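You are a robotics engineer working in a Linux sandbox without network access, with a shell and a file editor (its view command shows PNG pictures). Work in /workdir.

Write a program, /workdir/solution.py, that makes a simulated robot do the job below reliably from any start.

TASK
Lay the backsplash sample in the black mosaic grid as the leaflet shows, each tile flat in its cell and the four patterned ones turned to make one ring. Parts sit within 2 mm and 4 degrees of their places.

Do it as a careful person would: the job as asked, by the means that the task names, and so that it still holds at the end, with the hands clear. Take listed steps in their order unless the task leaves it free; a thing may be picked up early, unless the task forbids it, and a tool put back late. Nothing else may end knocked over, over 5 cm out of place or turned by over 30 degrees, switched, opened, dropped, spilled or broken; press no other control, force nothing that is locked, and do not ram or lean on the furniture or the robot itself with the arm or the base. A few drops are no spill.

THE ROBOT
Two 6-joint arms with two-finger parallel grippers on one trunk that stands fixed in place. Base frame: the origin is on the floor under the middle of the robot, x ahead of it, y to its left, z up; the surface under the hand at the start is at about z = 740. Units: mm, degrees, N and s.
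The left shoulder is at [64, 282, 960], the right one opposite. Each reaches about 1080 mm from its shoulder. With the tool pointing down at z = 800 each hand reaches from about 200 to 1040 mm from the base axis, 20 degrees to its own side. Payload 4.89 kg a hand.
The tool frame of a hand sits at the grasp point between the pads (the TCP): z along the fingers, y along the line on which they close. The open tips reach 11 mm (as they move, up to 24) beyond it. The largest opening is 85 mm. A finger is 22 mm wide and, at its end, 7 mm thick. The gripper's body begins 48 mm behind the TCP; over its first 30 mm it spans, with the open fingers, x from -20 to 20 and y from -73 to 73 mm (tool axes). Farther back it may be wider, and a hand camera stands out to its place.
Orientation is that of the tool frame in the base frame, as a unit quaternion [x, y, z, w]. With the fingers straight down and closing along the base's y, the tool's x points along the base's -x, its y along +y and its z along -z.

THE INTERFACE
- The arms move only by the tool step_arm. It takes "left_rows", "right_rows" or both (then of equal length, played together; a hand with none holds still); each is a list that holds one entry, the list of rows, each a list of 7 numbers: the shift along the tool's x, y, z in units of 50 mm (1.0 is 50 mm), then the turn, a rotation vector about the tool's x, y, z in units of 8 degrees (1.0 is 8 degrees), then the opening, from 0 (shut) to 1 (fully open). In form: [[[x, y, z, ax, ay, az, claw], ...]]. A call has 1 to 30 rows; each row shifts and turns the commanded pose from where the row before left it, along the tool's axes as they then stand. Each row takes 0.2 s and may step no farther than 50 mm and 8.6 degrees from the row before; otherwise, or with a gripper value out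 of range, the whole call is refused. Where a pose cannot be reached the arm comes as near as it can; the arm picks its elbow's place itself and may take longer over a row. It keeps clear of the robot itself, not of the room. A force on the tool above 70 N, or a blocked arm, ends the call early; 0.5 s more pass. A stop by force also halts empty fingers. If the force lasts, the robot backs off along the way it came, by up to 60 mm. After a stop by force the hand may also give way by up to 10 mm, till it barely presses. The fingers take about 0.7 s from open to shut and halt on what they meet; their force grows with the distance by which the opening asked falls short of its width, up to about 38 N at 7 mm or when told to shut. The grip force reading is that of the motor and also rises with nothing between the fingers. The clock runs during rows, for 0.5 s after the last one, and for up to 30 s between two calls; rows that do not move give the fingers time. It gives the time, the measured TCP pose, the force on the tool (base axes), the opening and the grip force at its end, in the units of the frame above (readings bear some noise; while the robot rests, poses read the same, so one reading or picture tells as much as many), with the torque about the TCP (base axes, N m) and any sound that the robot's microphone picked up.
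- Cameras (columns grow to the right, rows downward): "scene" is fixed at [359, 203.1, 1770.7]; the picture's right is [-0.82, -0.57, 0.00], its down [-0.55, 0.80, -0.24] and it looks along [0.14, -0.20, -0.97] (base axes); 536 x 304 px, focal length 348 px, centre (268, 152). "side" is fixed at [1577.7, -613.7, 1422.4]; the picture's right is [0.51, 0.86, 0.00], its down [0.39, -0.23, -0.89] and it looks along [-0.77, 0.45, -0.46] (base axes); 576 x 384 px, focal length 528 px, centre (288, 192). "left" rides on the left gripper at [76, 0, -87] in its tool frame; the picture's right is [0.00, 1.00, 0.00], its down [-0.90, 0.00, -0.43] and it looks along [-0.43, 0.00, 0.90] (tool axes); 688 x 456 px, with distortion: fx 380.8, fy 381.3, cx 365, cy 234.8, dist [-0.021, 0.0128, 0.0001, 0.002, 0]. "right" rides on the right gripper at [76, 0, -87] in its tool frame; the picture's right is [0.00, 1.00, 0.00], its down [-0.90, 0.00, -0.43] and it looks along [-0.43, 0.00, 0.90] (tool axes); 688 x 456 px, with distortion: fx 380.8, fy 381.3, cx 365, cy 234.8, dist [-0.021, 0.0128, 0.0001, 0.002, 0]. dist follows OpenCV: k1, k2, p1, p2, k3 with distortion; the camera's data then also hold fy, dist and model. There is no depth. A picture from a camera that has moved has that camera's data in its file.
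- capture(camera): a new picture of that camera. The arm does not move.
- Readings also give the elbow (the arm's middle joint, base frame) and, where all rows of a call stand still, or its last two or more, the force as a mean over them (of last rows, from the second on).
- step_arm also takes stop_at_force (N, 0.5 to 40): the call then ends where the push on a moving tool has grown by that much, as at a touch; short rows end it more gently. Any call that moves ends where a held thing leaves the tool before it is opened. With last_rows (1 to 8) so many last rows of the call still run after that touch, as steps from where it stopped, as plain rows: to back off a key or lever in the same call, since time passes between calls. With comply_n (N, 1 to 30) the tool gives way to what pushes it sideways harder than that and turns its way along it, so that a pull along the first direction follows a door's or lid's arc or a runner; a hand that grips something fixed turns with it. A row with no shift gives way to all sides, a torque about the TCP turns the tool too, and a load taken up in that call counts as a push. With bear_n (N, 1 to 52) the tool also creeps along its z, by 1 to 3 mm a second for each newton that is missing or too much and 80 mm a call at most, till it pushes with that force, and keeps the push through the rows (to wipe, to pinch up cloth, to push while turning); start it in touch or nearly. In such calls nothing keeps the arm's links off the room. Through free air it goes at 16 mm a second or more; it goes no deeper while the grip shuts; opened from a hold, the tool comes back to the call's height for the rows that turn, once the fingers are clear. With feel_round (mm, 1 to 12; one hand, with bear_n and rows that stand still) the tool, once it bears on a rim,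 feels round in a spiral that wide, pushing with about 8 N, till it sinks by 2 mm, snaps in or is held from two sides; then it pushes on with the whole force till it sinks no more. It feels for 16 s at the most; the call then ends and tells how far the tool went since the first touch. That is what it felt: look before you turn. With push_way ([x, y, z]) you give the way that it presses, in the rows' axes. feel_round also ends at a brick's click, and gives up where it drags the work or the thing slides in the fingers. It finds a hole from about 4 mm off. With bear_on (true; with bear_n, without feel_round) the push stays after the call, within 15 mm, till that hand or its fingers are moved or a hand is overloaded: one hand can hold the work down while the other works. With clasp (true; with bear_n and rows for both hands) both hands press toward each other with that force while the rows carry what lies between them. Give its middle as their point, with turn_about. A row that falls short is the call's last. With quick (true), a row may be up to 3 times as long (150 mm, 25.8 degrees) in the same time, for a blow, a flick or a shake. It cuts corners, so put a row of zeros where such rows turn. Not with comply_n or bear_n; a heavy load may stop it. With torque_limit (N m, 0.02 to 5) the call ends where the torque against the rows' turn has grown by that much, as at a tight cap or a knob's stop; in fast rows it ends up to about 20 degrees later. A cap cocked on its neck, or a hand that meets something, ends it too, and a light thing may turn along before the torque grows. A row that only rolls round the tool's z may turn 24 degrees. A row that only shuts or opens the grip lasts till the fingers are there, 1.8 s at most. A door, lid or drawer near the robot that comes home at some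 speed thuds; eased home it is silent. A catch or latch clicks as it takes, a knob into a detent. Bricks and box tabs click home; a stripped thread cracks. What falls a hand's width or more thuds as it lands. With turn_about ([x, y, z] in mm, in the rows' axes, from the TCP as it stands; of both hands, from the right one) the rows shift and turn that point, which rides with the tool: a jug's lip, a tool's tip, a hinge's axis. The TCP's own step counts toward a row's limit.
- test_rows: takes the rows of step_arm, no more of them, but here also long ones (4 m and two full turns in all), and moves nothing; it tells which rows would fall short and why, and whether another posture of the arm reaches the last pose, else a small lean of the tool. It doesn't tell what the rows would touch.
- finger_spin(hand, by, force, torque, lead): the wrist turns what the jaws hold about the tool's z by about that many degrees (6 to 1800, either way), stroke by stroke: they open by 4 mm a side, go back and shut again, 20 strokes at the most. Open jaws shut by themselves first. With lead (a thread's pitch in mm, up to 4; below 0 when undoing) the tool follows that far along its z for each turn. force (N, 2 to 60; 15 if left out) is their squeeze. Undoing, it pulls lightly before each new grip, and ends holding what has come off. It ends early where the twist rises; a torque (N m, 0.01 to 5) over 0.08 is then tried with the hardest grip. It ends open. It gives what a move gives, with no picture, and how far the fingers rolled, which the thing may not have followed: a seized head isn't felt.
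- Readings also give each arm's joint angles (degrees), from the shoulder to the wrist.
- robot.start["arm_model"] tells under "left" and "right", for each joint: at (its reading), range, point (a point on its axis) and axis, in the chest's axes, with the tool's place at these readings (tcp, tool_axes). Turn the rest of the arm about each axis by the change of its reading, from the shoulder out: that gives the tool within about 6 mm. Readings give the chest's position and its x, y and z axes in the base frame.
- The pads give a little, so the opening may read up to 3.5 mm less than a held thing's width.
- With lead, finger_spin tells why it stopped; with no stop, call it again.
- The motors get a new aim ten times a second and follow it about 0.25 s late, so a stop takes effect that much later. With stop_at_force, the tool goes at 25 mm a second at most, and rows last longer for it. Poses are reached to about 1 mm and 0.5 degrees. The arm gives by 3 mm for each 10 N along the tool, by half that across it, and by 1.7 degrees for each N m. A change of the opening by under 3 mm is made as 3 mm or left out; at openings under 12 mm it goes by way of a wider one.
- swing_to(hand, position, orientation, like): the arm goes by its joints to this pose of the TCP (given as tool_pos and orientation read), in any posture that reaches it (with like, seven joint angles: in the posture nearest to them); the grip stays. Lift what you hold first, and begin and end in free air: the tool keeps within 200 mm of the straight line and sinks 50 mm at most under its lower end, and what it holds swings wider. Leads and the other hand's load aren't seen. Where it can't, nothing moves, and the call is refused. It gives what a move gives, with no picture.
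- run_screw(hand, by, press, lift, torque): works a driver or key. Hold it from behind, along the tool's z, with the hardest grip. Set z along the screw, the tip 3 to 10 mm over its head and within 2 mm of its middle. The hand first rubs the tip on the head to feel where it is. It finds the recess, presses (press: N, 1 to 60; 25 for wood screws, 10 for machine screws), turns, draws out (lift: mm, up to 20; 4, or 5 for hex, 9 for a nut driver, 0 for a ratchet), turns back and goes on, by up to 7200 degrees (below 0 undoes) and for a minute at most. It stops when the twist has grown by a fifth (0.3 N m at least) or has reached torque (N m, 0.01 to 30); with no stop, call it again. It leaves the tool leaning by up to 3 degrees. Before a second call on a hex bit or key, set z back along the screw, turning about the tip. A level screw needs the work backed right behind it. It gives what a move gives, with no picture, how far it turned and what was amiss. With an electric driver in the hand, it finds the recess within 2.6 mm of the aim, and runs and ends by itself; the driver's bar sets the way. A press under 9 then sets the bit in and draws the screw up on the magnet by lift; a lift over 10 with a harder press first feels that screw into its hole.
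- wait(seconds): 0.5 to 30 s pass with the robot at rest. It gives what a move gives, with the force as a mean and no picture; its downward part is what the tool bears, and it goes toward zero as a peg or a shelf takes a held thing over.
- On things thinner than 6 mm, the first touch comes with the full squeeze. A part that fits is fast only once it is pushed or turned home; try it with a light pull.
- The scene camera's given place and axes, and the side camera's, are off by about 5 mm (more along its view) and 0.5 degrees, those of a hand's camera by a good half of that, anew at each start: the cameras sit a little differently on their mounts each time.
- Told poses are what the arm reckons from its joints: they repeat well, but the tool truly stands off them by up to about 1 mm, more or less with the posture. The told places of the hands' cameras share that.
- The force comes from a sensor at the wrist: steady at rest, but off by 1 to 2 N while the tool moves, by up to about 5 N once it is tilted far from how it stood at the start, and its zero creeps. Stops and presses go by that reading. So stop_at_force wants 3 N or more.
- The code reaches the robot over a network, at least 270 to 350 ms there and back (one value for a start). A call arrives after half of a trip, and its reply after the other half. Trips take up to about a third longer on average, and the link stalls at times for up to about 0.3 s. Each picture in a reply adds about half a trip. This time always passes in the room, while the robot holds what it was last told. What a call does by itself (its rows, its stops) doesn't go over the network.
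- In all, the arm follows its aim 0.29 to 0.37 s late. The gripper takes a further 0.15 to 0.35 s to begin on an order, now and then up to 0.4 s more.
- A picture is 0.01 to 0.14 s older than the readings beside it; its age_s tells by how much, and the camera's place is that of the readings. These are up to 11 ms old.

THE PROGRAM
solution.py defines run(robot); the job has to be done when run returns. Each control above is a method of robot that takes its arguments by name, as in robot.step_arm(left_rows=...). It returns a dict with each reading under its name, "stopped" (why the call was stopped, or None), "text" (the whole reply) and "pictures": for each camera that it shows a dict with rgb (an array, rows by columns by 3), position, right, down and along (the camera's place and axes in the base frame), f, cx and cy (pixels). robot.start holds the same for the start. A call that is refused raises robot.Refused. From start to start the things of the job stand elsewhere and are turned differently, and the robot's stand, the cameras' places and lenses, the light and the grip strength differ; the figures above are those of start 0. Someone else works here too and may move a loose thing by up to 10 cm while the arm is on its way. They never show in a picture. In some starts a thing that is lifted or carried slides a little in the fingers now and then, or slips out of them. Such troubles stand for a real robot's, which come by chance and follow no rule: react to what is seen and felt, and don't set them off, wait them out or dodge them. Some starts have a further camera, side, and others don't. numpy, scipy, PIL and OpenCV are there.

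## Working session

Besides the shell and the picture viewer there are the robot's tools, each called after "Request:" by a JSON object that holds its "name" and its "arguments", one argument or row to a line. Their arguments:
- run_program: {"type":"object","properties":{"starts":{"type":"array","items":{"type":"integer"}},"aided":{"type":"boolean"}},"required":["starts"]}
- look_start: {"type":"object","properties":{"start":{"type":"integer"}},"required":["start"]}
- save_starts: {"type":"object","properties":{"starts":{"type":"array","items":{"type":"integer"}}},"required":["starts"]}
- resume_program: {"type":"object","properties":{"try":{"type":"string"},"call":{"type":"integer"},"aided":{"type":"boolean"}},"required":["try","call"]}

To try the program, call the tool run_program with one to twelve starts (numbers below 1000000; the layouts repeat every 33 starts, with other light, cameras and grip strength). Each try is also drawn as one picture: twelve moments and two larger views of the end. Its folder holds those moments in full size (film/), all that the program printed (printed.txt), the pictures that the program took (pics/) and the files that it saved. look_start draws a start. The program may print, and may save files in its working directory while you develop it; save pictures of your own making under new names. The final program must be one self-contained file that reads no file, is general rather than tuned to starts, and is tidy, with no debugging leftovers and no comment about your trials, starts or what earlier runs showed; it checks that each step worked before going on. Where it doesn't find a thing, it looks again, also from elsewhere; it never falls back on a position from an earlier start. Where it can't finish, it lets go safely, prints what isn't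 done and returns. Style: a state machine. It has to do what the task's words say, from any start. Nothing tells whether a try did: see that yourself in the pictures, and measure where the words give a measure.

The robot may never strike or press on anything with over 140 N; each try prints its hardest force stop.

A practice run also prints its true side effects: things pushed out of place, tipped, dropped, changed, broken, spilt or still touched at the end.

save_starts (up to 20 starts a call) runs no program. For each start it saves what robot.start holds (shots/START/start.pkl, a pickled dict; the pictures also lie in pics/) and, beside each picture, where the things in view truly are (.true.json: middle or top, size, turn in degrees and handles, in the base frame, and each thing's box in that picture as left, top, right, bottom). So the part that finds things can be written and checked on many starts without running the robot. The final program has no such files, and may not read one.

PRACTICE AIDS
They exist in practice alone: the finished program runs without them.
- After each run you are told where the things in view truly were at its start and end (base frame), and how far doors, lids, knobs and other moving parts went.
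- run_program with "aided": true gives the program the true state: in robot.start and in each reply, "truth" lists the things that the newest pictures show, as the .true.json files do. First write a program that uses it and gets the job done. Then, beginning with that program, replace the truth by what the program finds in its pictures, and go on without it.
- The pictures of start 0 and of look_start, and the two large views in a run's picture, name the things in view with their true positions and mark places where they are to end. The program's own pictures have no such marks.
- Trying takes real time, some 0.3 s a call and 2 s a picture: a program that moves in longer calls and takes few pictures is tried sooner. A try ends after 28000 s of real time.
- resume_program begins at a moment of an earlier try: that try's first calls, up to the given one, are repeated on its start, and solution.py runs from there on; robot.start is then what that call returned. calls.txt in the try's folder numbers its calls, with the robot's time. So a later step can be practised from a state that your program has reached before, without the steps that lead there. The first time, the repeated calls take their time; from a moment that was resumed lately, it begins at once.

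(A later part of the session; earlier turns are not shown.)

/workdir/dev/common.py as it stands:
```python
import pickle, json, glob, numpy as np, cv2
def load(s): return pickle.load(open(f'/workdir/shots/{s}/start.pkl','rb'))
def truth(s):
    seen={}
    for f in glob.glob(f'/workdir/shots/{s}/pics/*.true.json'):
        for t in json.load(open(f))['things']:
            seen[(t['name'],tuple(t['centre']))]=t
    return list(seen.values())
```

View /workdir/dev/m0.png

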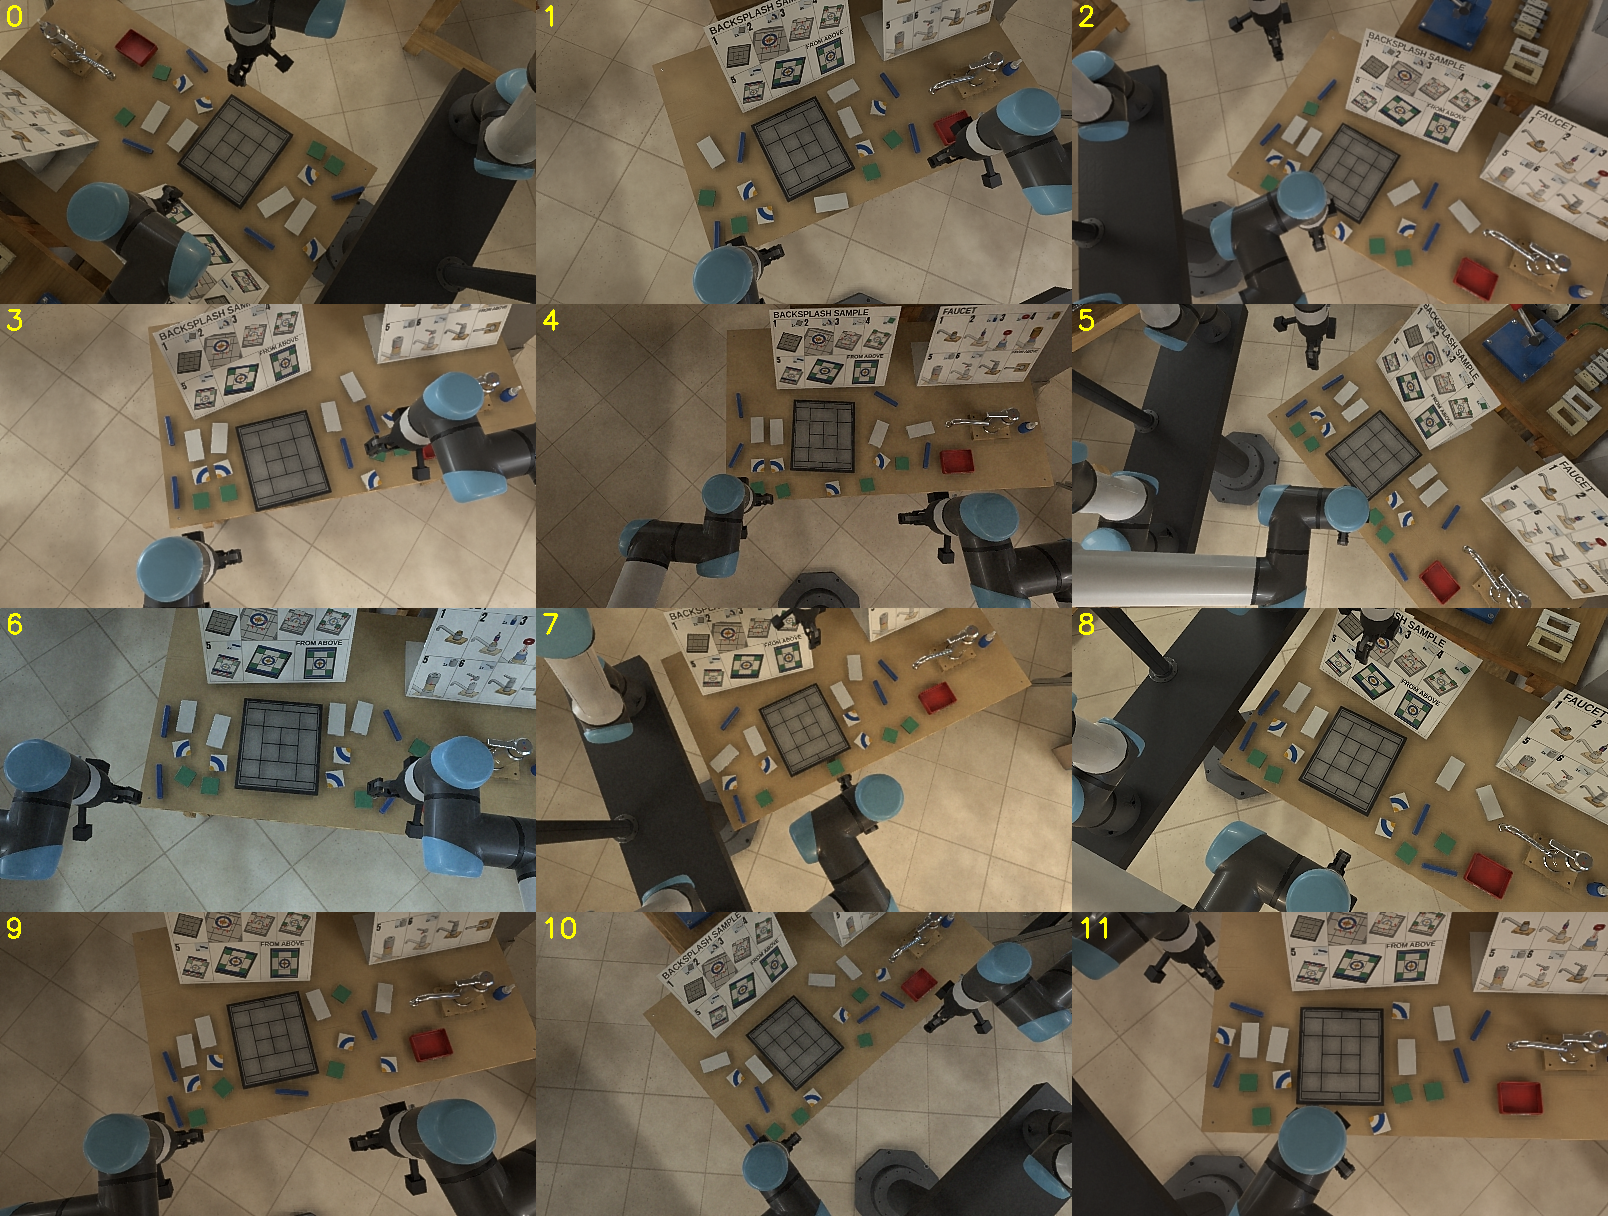

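View /workdir/dev/m1.png

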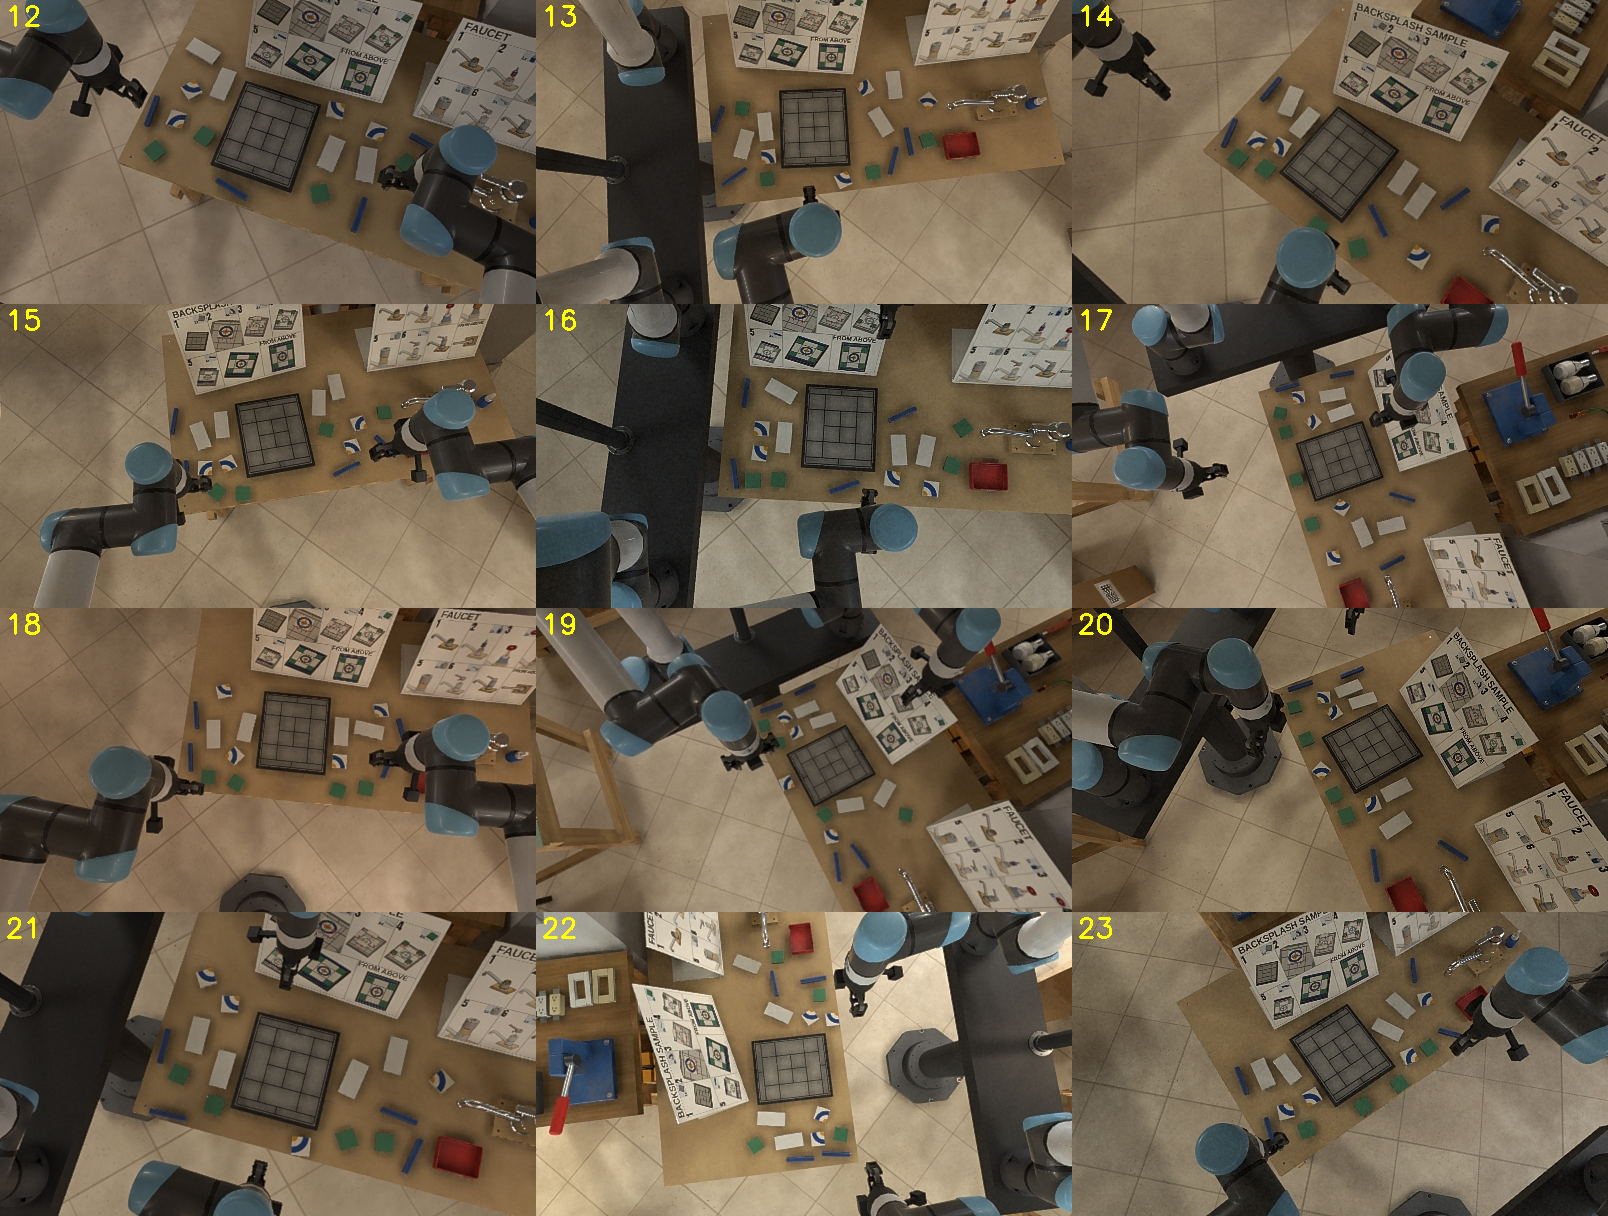

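View /workdir/dev/m2.png

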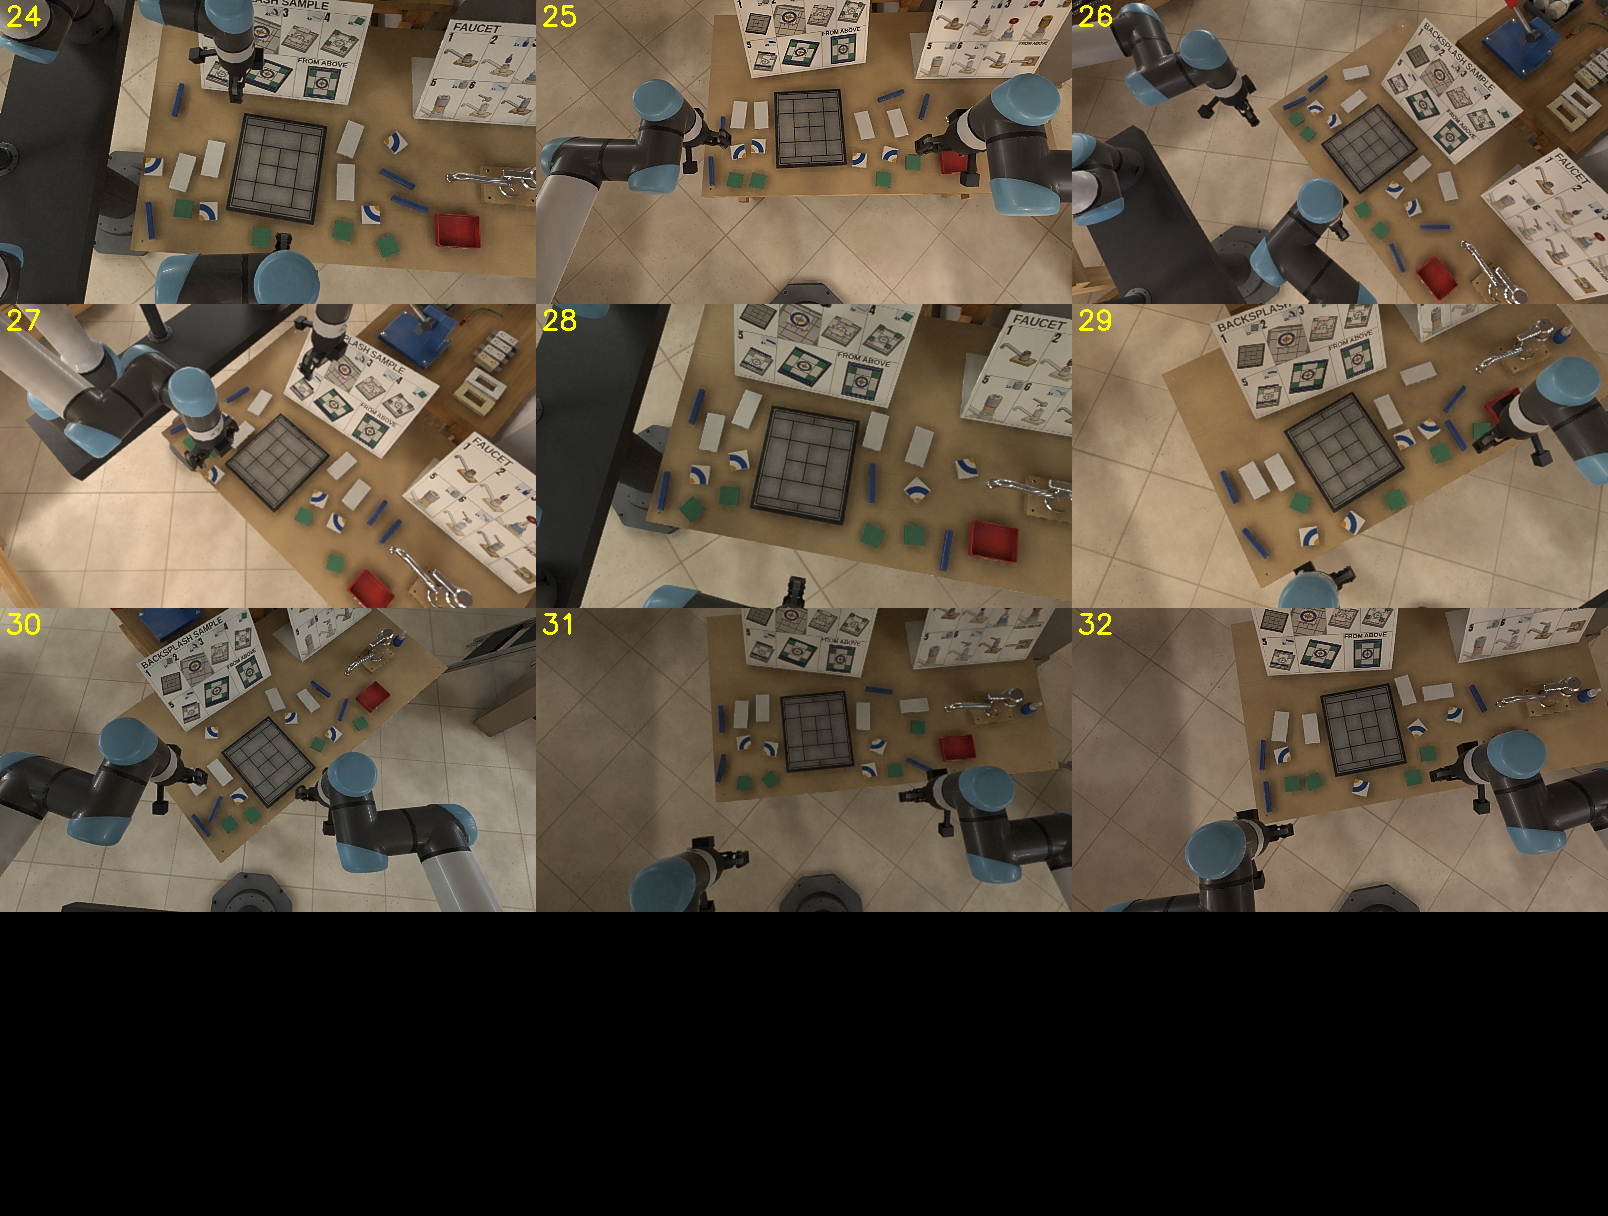

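```bash
cd /workdir; cat > dev/lib0.py <<'E'
import numpy as np, cv2, pickle
from scipy.spatial.transform import Rotation as Rot
def pose(r,h): return np.array(r[h+'_tool_pos'],float), Rot.from_quat(r[h+'_orientation'])
def down(yaw,pitch=0):
    return Rot.from_euler('z',yaw,degrees=True)*Rot.from_euler('y',180-pitch,degrees=True)
class Arm:
    def __init__(s,robot,h):
        s.robot=robot; s.h=h; s.p,s.R=pose(robot.start,h); s.claw=1.0; s.r=robot.start
    def rows(s,p,R,step=45,rs=8,n=None,claw=None):
        if claw is None: claw=s.claw
        p=np.array(p,float); d=p-s.p; rv=(s.R.inv()*R).as_rotvec()
        n=n or max(1,int(np.ceil(max(np.linalg.norm(d)/step,np.degrees(np.linalg.norm(rv))/rs))))
        rows=[]; Rc=s.R
        for i in range(n):
            rows.append([*(Rc.inv().apply(d/n)/50),*(np.degrees(rv)/n/8),claw]); Rc=Rc*Rot.from_rotvec(rv/n)
        s.p,s.R,s.claw=p,R,claw
        return [[float(x) for x in r] for r in rows]
    def go(s,p,R=None,hold=0,step=45,n=None,claw=None,**kw):
        rows=s.rows(p,s.R if R is None else R,step=step,n=n,claw=claw)+[[0,0,0,0,0,0,s.claw]]*hold
        for i in range(0,len(rows),30):
            s.r=s.robot.step_arm(**{s.h+'_rows':[rows[i:i+30]]},**kw)
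        return s.r
E
cat dev/lib0.py > solution.py; cat >> solution.py <<'E'
def run(robot):
    L=Arm(robot,'left'); R=Arm(robot,'right')
    r=R.go([600,-400,1050]); print(r['text']); print(r.keys(), r['pictures'].keys())
    r=L.go([760,0,1030],down(0,20),hold=2); print(r['text'])
    r=robot.capture(camera='left'); print(r['text'])
    r=L.go([850,0,1000],down(0,30),hold=2); print(r['text'])
    r=robot.capture(camera='left')
    r=L.go([790,-29,900],down(0,-25),hold=2); print(r['text'])
    r=robot.capture(camera='left')
    r=L.go([827,-29,820],down(0,0),hold=2); print(r['text'])
    r=robot.capture(camera='left')
    r=L.go([760,181,820],down(0,0),hold=2); print(r['text'])
    r=robot.capture(camera='left')
    r=L.go([760,181,820],down(0,0),hold=4,claw=0.0); print(r['text'])
    r=robot.capture(camera='left')
    r=robot.capture(camera='side')
E
```

```text
(no output)
```

Request:
{"name": "run_program", "arguments": {
  "starts": [1],
  "aided": true
}}

```text
start 1: the program ran to its end; ended at 19 s after 14 calls; force stops 0; side effects: none; picture: runs/004_start1/film.png
truly, at the start (base frame, mm): mosaic grid middle [827.0, -29.0, 750.0], turned -86.0 degrees; patterned tile middle [672.0, 156.0, 745.0], turned 78.0 degrees; long white tile middle [631.0, -44.0, 745.0], turned 77.0 degrees; green tile middle [788.0, 303.0, 745.0], turned -117.0 degrees; blue liner tile middle [662.0, 311.0, 748.0], turned -20.0 degrees; patterned tile middle [748.0, -212.0, 745.0], turned -94.0 degrees; long white tile middle [848.0, -204.0, 745.0], turned 0.0 degrees; green tile middle [671.0, -199.0, 745.0], turned -95.0 degrees; blue liner tile middle [719.0, -374.0, 748.0], turned -14.0 degrees; patterned tile middle [763.0, 181.0, 745.0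], turned 4.0 degrees; long white tile middle [921.0, 246.0, 745.0], turned 12.0 degrees; green tile middle [673.0, 237.0, 745.0], turned -102.0 degrees; blue liner tile middle [899.0, 151.0, 748.0], turned 154.0 degrees; patterned tile middle [857.0, -313.0, 745.0], turned 57.0 degrees; long white tile middle [957.0, -231.0, 745.0], turned -83.0 degrees; green tile middle [741.0, -309.0, 745.0], turned -75.0 degrees
truly, at the end (base frame, mm): mosaic grid middle [827.0, -29.0, 750.0], turned -86.0 degrees; patterned tile middle [672.0, 156.0, 745.0], turned 78.0 degrees; long white tile middle [631.0, -44.0, 745.0], turned 77.0 degrees; green tile middle [788.0, 303.0, 745.0], turned -117.0 degrees; blue liner tile middle [662.0, 311.0, 748.0], turned -20.0 degrees; patterned tile middle [748.0, -212.0, 745.0], turned -94.0 degrees; long white tile middle [848.0, -204.0, 745.0], turned 0.0 degrees; green tile middle [671.0, -199.0, 745.0], turned -95.0 degrees; blue liner tile middle [719.0, -374.0, 748.0], turned -14.0 degrees; patterned tile middle [763.0, 181.0, 745.0], turned 4.0 degrees; long white tile middle [921.0, 246.0, 745.0], turned 12.0 degrees; green tile middle [673.0, 237.0, 745.0], turned -102.0 degrees; blue liner tile middle [899.0, 151.0, 748.0], turned 154.0 degrees; patterned tile middle [857.0, -313.0, 745.0], turned 57.0 degrees; long white tile middle [957.0, -231.0, 745.0], turned -83.0 degrees; green tile middle [741.0, -309.0, 745.0], turned -75.0 degrees
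1, 864.4]
left_orientation: [-0.001, 0.989, 0.0, 0.147]
left_ft_force: [-1.4, 1.0, 0.4]
left_mean force: [-0.77, 1.18, 0.7]
left_ft_torque: [-0.16, -0.16, -0.04]
left_gripper_width: 85.1
left_grasp_force: 0.0
left_joint angles: [21.8, 60.7, 0.0, 44.0, 120.4, 96.2, 21.0]
left_elbow: [402.0, 276.0, 1168.0]
right_tool_pos: [600.1, -399.9, 1050.1]
right_orientation: [0.0, 1.0, 0.0, 0.0]
right_ft_force: [0.6, 0.0, 0.1]
right_mean force: [0.33, 0.0, 0.11]
right_ft_torque: [0.0, 0.09, 0.0]
right_gripper_width: 85.1
right_grasp_force: 0.1
right_joint angles: [-12.2, 5.7, 0.0, 97.7, 103.4, 90.0, -12.2]
right_elbow: [103.0, -422.1, 1383.1]
left joints allow a turn about the tool's z of: [190.0, -150.0]
chest position: [0.1, 0.1, 959.9]
chest axes: [[1.0, 0.0, 0.0], [0.0, 1.0, 0.0], [0.0, 0.0, 1.0]]
t: 14.3
left_tool_pos: [801.4, 191.9, 844.9]
left_orientation: [-0.001, 0.989, -0.001, 0.147]
left_ft_force: [-0.6, 0.6, -0.1]
left_mean force: [-1.13, 1.15, 0.34]
left_ft_torque: [-0.08, -0.07, -0.01]
left_gripper_width: 85.1
left_grasp_force: 0.0
left_joint angles: [7.9, 41.7, 0.0, 84.2, 142.7, 92.2, 7.6]
left_elbow: [339.2, 374.0, 1277.1]
right_tool_pos: [600.2, -399.7, 1050.2]
right_orientation: [0.0, 1.0, 0.0, 0.0]
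right_ft_force: [-0.3, 0.2, 0.1]
right_mean force: [-0.02, 0.1, 0.04]
right_ft_torque: [-0.02, -0.04, 0.0]
right_gripper_width: 85.1
right_grasp_force: 0.1
right_joint angles: [-12.2, 5.7, 0.0, 97.7, 103.4, 90.0, -12.2]
right_elbow: [103.0, -422.1, 1383.1]
left joints allow a turn about the tool's z of: [180.0, -160.0]
chest position: [0.1, 0.2, 959.9]
chest axes: [[1.0, 0.0001, 0.0], [-0.0001, 1.0, -0.0001], [0.0, 0.0001, 1.0]]
t: 17.5
left_tool_pos: [801.6, 191.0, 844.8]
left_orientation: [-0.001, 0.989, -0.001, 0.147]
left_ft_force: [-0.6, 0.8, 0.3]
left_mean force: [-0.59, 0.79, 0.14]
left_ft_torque: [-0.11, -0.06, -0.03]
left_gripper_width: 0.0
left_grasp_force: 32.6
left_joint angles: [7.9, 41.7, 0.0, 84.2, 142.7, 92.2, 7.6]
left_elbow: [339.2, 374.0, 1277.1]
right_tool_pos: [600.2, -399.7, 1050.1]
right_orientation: [0.0, 1.0, 0.0, 0.0]
right_ft_force: [-0.1, 0.1, 0.3]
right_mean force: [-0.14, 0.16, 0.16]
right_ft_torque: [-0.02, -0.01, 0.0]
right_gripper_width: 85.1
right_grasp_force: 0.0
right_joint angles: [-12.2, 5.7, 0.0, 97.7, 103.4, 90.0, -12.2]
right_elbow: [103.0, -422.1, 1383.1]
left joints allow a turn about the tool's z of: [180.0, -160.0]
chest position: [0.1, 0.1, 959.9]
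chest axes: [[1.0, 0.0, 0.0], [0.0, 1.0, 0.0], [0.0, 0.0, 1.0]]
```

```bash
cd /workdir; ls runs/004_start1 runs/004_start1/*/; cat runs/004_start1/calls.txt | cut -c1-300; grep -n -v -E "^(right|chest|left_(ft|mean|grip|grasp|elbow))" runs/004_start1/printed.txt | cut -c1-300
```

```text
runs/004_start1:
calls.txt
film
film.png
pics
printed.txt
solution.py

runs/004_start1/film/:
00_0s.png
01_0s.png
02_6s.png
03_6s.png
04_6s.png
05_12s.png
06_12s.png
07_17s.png
08_17s.png
09_17s.png
10_19s.png
11_19s.png

runs/004_start1/pics/:
000_left.json
000_left.png
000_right.json
000_right.png
000_scene.json
000_scene.png
000_side.json
000_side.png
003_left.json
003_left.png
006_left.json
006_left.png
008_left.json
008_left.png
011_left.json
011_left.png
013_left.json
013_left.png
016_left.json
016_left.png
017_side.json
017_side.png
1 1.4 s step_arm
2 4.1 s step_arm
3 4.4 s capture
4 6.5 s step_arm
5 6.8 s capture
6 9.0 s step_arm
7 9.3 s capture
8 11.5 s step_arm
9 11.8 s capture
10 14.3 s step_arm
11 14.6 s capture
12 17.5 s step_arm
13 17.8 s capture
14 18.2 s capture
1:t: 1.4
2:left_tool_pos: [559.1, 198.2, 1005.4]
3:left_orientation: [0.002, 1.0, -0.001, -0.002]
8:left_joint angles: [9.7, 8.3, 0.0, 101.5, 109.7, 89.8, 9.5]
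21:dict_keys(['stopped', 'text', 't', 'left_tool_pos', 'left_orientation', 'left_ft_force', 'left_ft_torque', 'left_gripper_width', 'left_grasp_force', 'left_joint angles', 'left_elbow', 'right_tool_pos', 'right_orientation', 'right_ft_force', 'right_ft_torque', 'right_gripper_width', 'right_grasp_f
22:t: 4.1
23:left_tool_pos: [760.6, 0.7, 1030.1]
24:left_orientation: [0.0, 0.985, -0.001, 0.173]
30:left_joint angles: [23.8, 36.8, 0.0, 64.2, 119.5, 97.8, 22.5]
41:left joints allow a turn about the tool's z of: [190.0, -150.0]
44:taken
45:t: 6.5
46:left_tool_pos: [850.5, 0.7, 1000.2]
47:left_orientation: [0.0, 0.965, 0.001, 0.26]
53:left_joint angles: [22.4, 46.6, 0.0, 56.7, 131.6, 101.2, 19.6]
64:left joints allow a turn about the tool's z of: [190.0, -150.0]
67:t: 9.0
68:left_tool_pos: [807.8, -18.5, 929.8]
69:left_orientation: [-0.002, 0.998, -0.003, -0.07]
74:left_joint angles: [20.6, 73.7, 0.0, 1.0, 67.3, 86.9, 20.6]
76:left hand out of reach, approached as far as the arm can: row 6 (row 6: joint 3 at its end (1 is at the shoulder); short by 16.0 mm and 7.0 degrees)
85:left joints allow a turn about the tool's z of: [190.0, -150.0]
88:t: 11.5
89:left_tool_pos: [866.3, -18.1, 864.4]
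90:left_orientation: [-0.001, 0.989, 0.0, 0.147]
96:left_joint angles: [21.8, 60.7, 0.0, 44.0, 120.4, 96.2, 21.0]
107:left joints allow a turn about the tool's z of: [190.0, -150.0]
110:t: 14.3
111:left_tool_pos: [801.4, 191.9, 844.9]
112:left_orientation: [-0.001, 0.989, -0.001, 0.147]
118:left_joint angles: [7.9, 41.7, 0.0, 84.2, 142.7, 92.2, 7.6]
129:left joints allow a turn about the tool's z of: [180.0, -160.0]
132:t: 17.5
133:left_tool_pos: [801.6, 191.0, 844.8]
134:left_orientation: [-0.001, 0.989, -0.001, 0.147]
140:left_joint angles: [7.9, 41.7, 0.0, 84.2, 142.7, 92.2, 7.6]
151:left joints allow a turn about the tool's z of: [180.0, -160.0]
```

View /workdir/runs/004_start1/film.png

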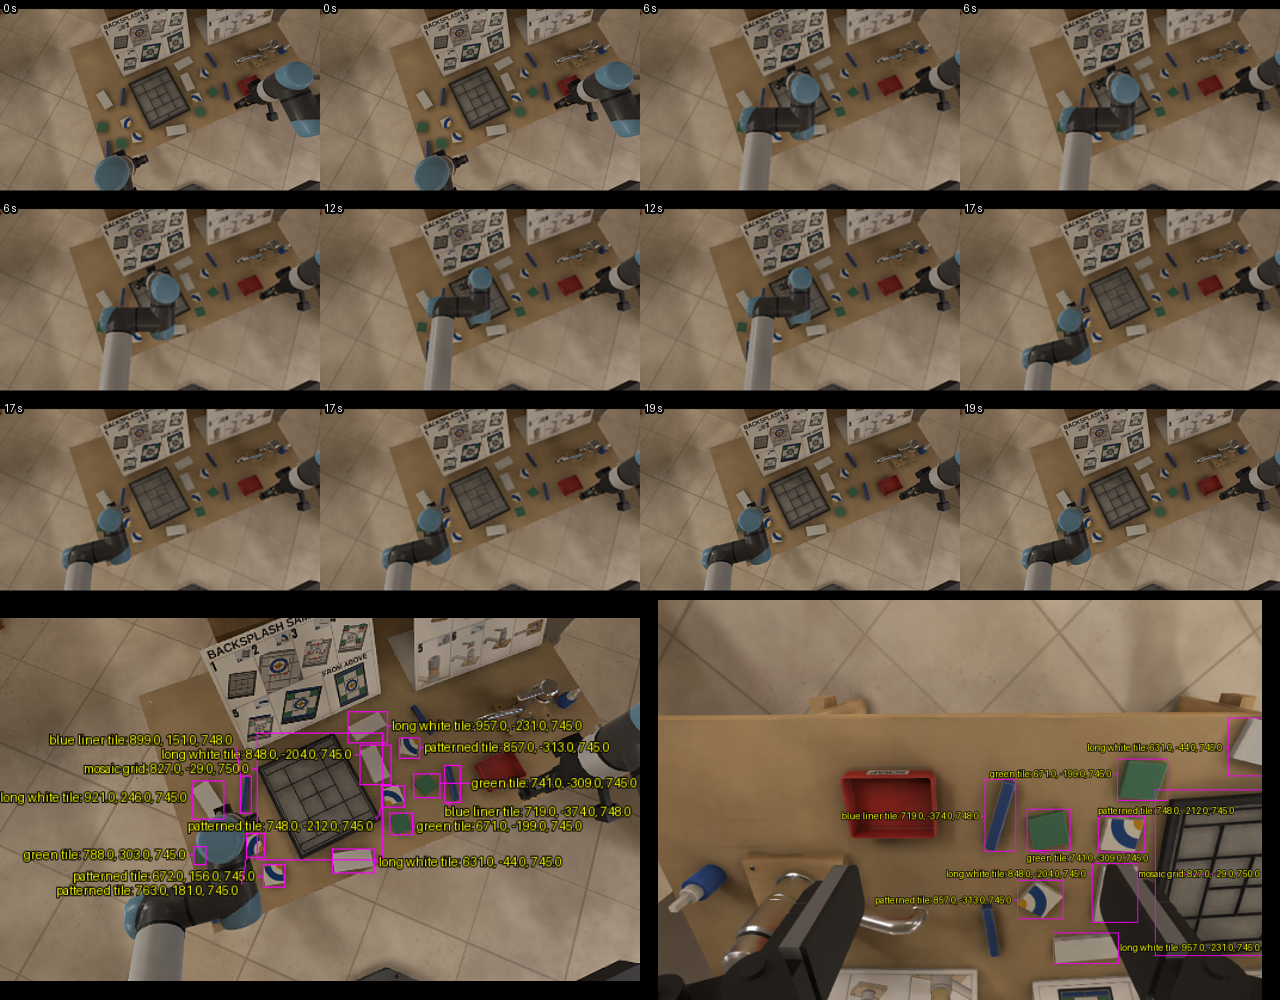

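```bash
cd /workdir; python3 -c "
import cv2,numpy as np
a=cv2.imread('runs/004_start1/pics/006_left.png')[::-1,::-1]
cv2.imwrite('dev/a.png',cv2.resize(a,None,fx=2,fy=2,interpolation=cv2.INTER_CUBIC))
ims=[cv2.imread(f'runs/004_start1/pics/{n}_left.png') for n in ('003','008','011','016')]
cv2.imwrite('dev/b.png',np.vstack([np.hstack(ims[:2]),np.hstack(ims[2:])]))
"
```

```text
(no output)
```

View /workdir/dev/a.png

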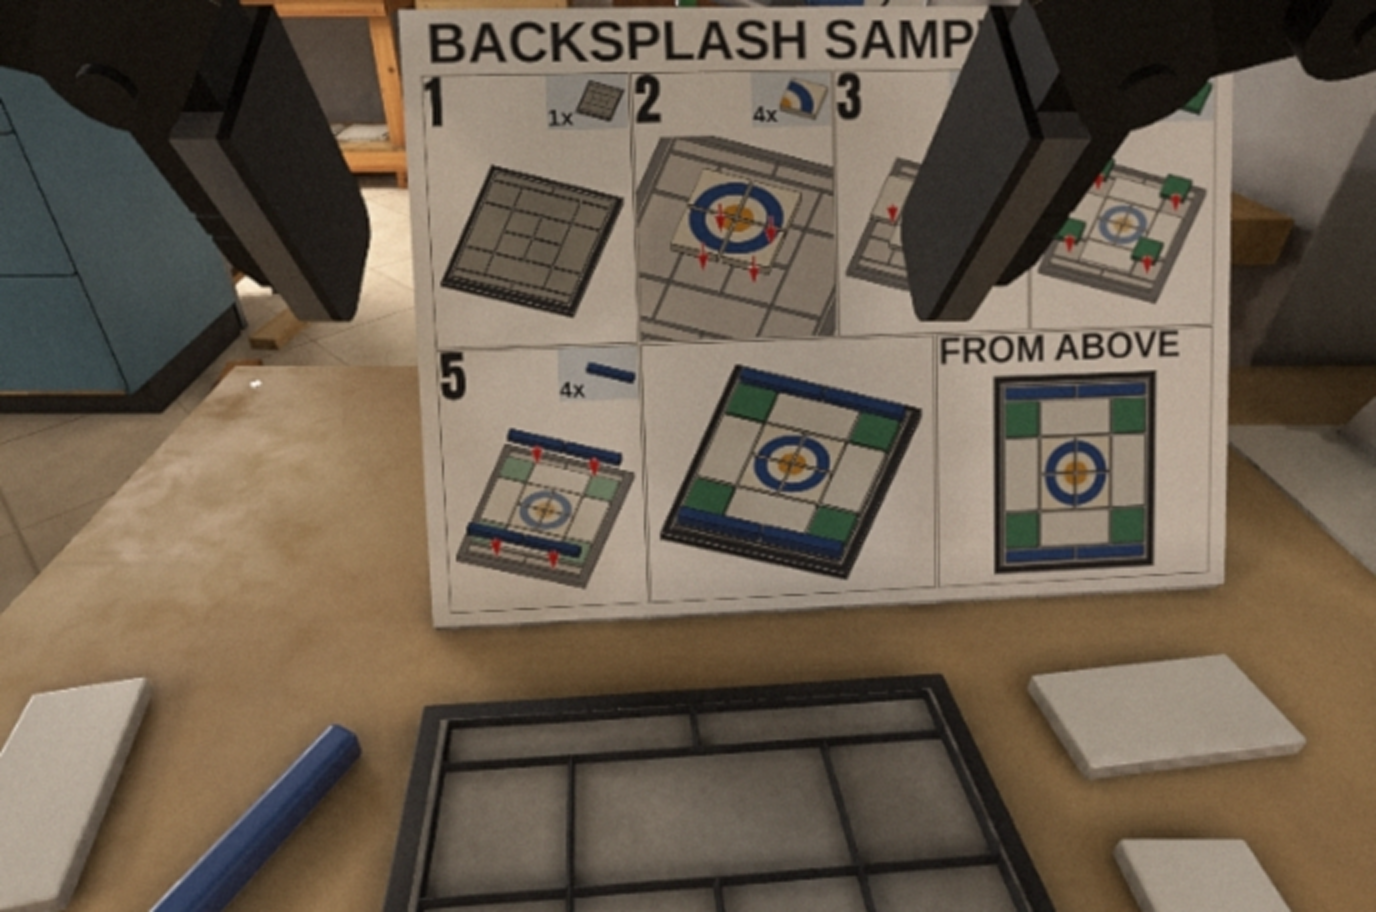

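View /workdir/dev/b.png

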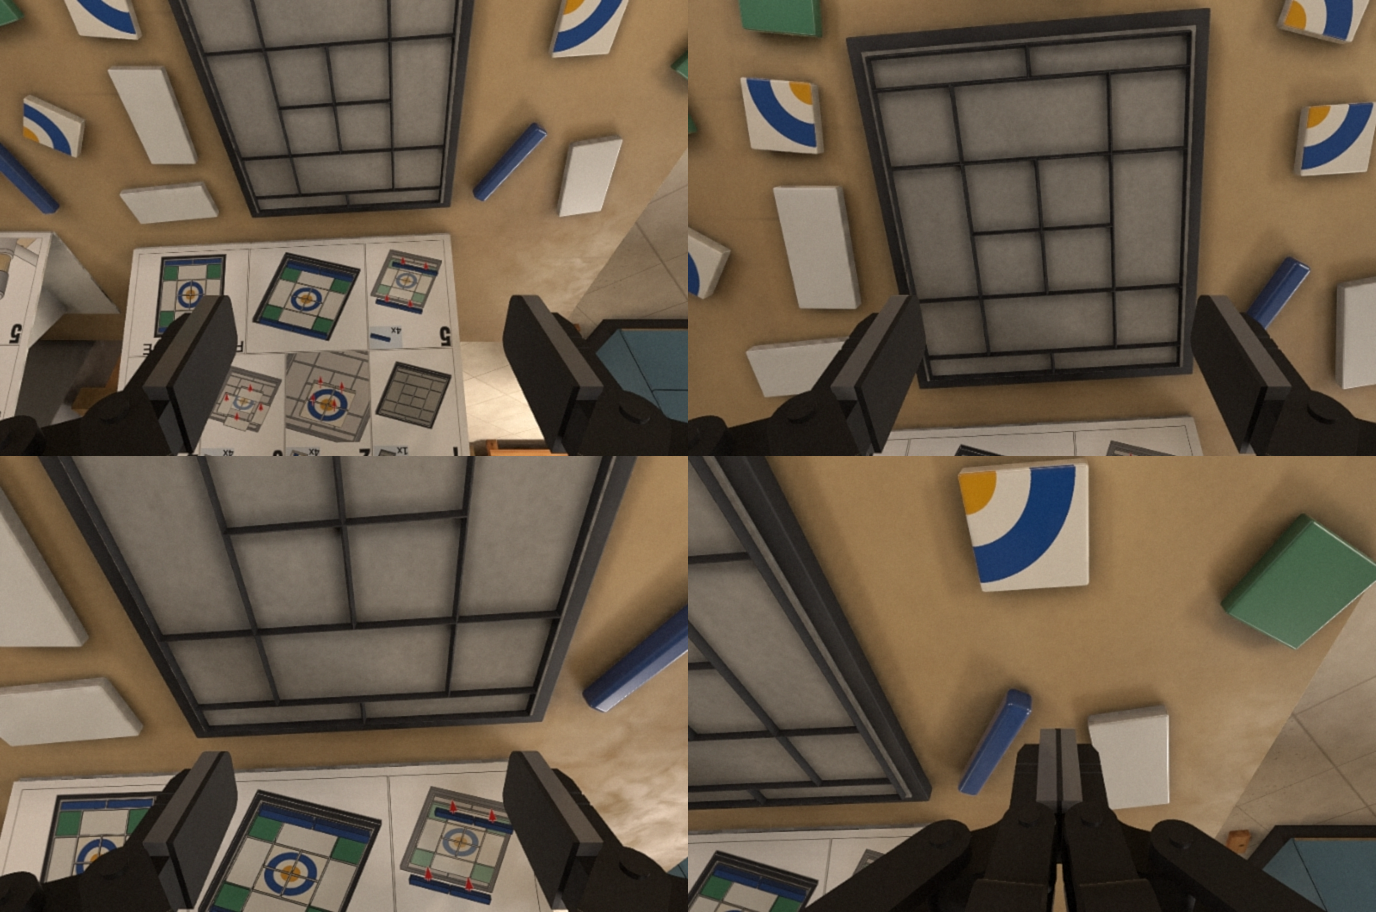

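```bash
cd /workdir/dev; cat > kin0.py <<'E'
import numpy as np
from scipy.spatial.transform import Rotation as Rot
L1,L2,D4,D5,D6=425.,392.,134.,100.,242.
def ik(side,p,R):
    s=1 if side=='left' else -1
    z=R[:,2]; W=p-D6*z-np.array([60,420*s,960.])
    r=np.hypot(W[0],W[1])
    if r<D4+1: return None
    h=np.arctan2(W[1],W[0])+s*np.arcsin(D4/r)
    e=np.array([np.cos(h),np.sin(h),0]); n=np.array([-np.sin(h),np.cos(h),0])
    a=np.cross(z,n); a/=np.linalg.norm(a)
    P=W-D5*a; u,v=P@e,P[2]; d=np.hypot(u,v)
    return d,h,a
def slack(side,p,R):
    o=ik(side,p,R)
    return 816.8-o[0]
def tool(yaw,pitch):
    return (Rot.from_euler('z',yaw,degrees=True)*Rot.from_euler('y',180-pitch,degrees=True)).as_matrix()
E
python3 -c "
from common import *
from kin0 import *
st=load(1)
for h in ('left','right'): print(ik(h,np.array(st[h+'_tool_pos']),Rot.from_quat(st[h+'_orientation']).as_matrix()), np.sqrt(425**2+392**2+2*425*392*np.cos(np.radians(st[h+'_joint angles'][3]))))
def need(xy,yaws,offs=(0,)):
    for t in range(0,61,2):
        for y in yaws:
            for sg in (1,-1):
                R=tool(y,sg*t)
                for o in offs:
                  p=np.array([*xy,748.])-21*R[:,2]+o*np.array([np.cos(np.radians(y)),np.sin(np.radians(y)),0])
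                  for h in ('left','right'):
                    if slack(h,p,R)>4: return t
    return 99
cells=[('P',x,y,None) for x in(-26,26) for y in(-26,26)]+[('W',0,78,0),('W',0,-78,0),('W',78,0,90),('W',-78,0,90)]+[('G',x,y,None) for x in(-78,78) for y in(-78,78)]+[('B',x,y,0) for x in(-52,52) for y in(-114,114)]
for s in range(33):
    T=truth(s); g=[t for t in T if t['name']=='mosaic grid'][0]
    o=[]
    for t in T:
        if t is g: continue
        sq=t['size'][0]==48
        n=need(t['centre'][:2],[t['yaw'],t['yaw']+90] if sq else [t['yaw']])
        if n: o.append(t['name'][0]+str(n))
    c=[];a=np.radians(g['yaw'])
    for k,x,y,ya in cells:
        xy=np.array(g['centre'][:2])+[x*np.cos(a)-y*np.sin(a),x*np.sin(a)+y*np.cos(a)]
        n=need(xy,[g['yaw'],g['yaw']+90] if ya is None else [g['yaw']+ya])
        if n: c.append(k+str(n))
    print(s,g['centre'][:2],g['yaw'],'tiles',*o,'| cells',*c)
"
```

```text
(np.float64(517.7031137425466), np.float64(-0.16944371674940348), array([ 0.9856723 , -0.16863296, -0.00361072])) 517.5515474348327
(np.float64(525.295350291922), np.float64(-0.05707290115341915), array([ 0.99837178, -0.05704192,  0.        ])) 525.7655629664031
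0 [594.0, 42.0] 0.0 tiles g10 | cells
1 [827.0, -29.0] -86.0 tiles | cells W8 B20 B26
2 [730.0, -4.0] -47.0 tiles l99 | cells
3 [791.0, -27.0] 94.0 tiles l4 | cells B4
4 [825.0, -27.0] -95.0 tiles | cells W4 G2 B32 B8
5 [746.0, -19.0] -44.0 tiles l4 l10 | cells
6 [861.0, -41.0] -89.0 tiles l2 l2 | cells W26 G10 G4 B99 B99
7 [578.0, 60.0] 0.0 tiles b10 g2 | cells
8 [567.0, 59.0] 2.0 tiles l12 g6 b4 | cells
9 [879.0, -37.0] -91.0 tiles l2 l2 g2 | cells P6 W38 G14 G6 B99 B99
10 [840.0, -14.0] -89.0 tiles l6 | cells W18 G2 B34 B34
11 [734.0, -13.0] -45.0 tiles p12 l20 | cells
12 [810.0, -28.0] -90.0 tiles l99 | cells B18 B6
13 [570.0, 75.0] -5.0 tiles b2 p14 g14 | cells
14 [812.0, -15.0] -92.0 tiles | cells W2 B20 B6
15 [869.0, -22.0] -89.0 tiles l2 l10 | cells P4 W38 G10 G6 B99 B99
16 [588.0, 87.0] -1.0 tiles g16 g18 | cells
17 [628.0, 10.0] 0.0 tiles l8 b99 p8 | cells
18 [828.0, -42.0] -90.0 tiles | cells W4 G2 B34 B14
19 [578.0, 60.0] 0.0 tiles | cells
20 [747.0, 3.0] -40.0 tiles b40 | cells
21 [628.0, 10.0] 0.0 tiles b32 p30 | cells
22 [793.0, -23.0] -90.0 tiles | cells B8
23 [810.0, -28.0] -90.0 tiles | cells B18 B6
24 [631.0, 40.0] 174.0 tiles p6 b14 | cells
25 [827.0, -20.0] -88.0 tiles | cells W10 B22 B22
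26 [810.0, -28.0] -90.0 tiles l2 | cells B18 B6
27 [578.0, -40.0] 0.0 tiles b99 | cells
28 [628.0, 10.0] 0.0 tiles p44 b99 p8 | cells
29 [820.0, -29.0] -87.0 tiles | cells W4 B18 B16
30 [698.0, -36.0] -45.0 tiles l12 l4 | cells
31 [860.0, -28.0] -90.0 tiles l6 | cells P2 W26 G8 G4 B99 B99
32 [890.0, -43.0] -90.0 tiles l10 | cells P8 P2 W99 G18 G10 B99 B99
```

```bash
cd /workdir; cat dev/lib0.py > solution.py; cat >> solution.py <<'E'
def brief(r,h):
    return f"t={r['t']} {r[h+'_tool_pos']} q={r[h+'_orientation']} F={r[h+'_ft_force']} w={r[h+'_gripper_width']} g={r[h+'_grasp_force']} stop={r['stopped']}"
def run(robot):
    L=Arm(robot,'left'); R=Arm(robot,'right')
    g=[t for t in robot.start['truth'] if t['name']=='mosaic grid'][0]; print(g)
    a=np.radians(g['yaw']); G=lambda x,y:np.array([827+x*np.cos(a)-y*np.sin(a),-29+x*np.sin(a)+y*np.cos(a)])
    def sync(): L.p,L.R=pose(L.r,'left')
    def touch(name,xy,claw,yaw=4,z0=800,pitch=0):
        sync(); L.go([*L.p[:2],z0+5]); sync()
        L.go([*xy,z0],down(yaw,pitch),claw=claw,hold=5); sync()
        print(name,'above',brief(L.r,'left'))
        L.go([*xy,745],down(yaw,pitch),step=2,stop_at_force=3)
        print(name,'touch',brief(L.r,'left'))
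        r=robot.wait(seconds=0.5); L.r=r
        print(name,'wait ',brief(r,'left'), r.get('left_mean force'))
    R.go([600,-400,1050])
    L.go([760,60,850],down(4)); 
    touch('floor',G(-26,-26),0.0)
    print(L.r['text'])
    touch('rib',G(0,0),0.0)
    touch('frame',G(-114,0),0.0)
    touch('tile',[763,181],0.0)
    touch('liner',[662,311],0.0)
    for c in (0,0.2,0.4,0.565,0.7,0.85,1.0):
        touch('table%.2f'%c,[600,90],c,yaw=0,z0=785)
    touch('floor',G(-26,-26),0.0)
    sync(); L.go(L.p+[0,0,2])
    for i in range(14):
        L.go(L.p+[-2.5,0,0],hold=2); print('drag',brief(L.r,'left'),L.r.get('left_mean force'))
        if abs(L.r['left_ft_force'][0])>25: break
    sync(); L.go(L.p+[5,0,0]); L.go(L.p+[0,0,60])
    sync(); L.go([690,-29,800],down(0,30),claw=1.0,hold=3); robot.capture(camera='left')
    sync(); L.go([690,100,850],down(0,30))
    sync(); L.go([620,325,790],down(-20,30),claw=1.0,hold=3); robot.capture(camera='left')
E
```

```text
(no output)
```

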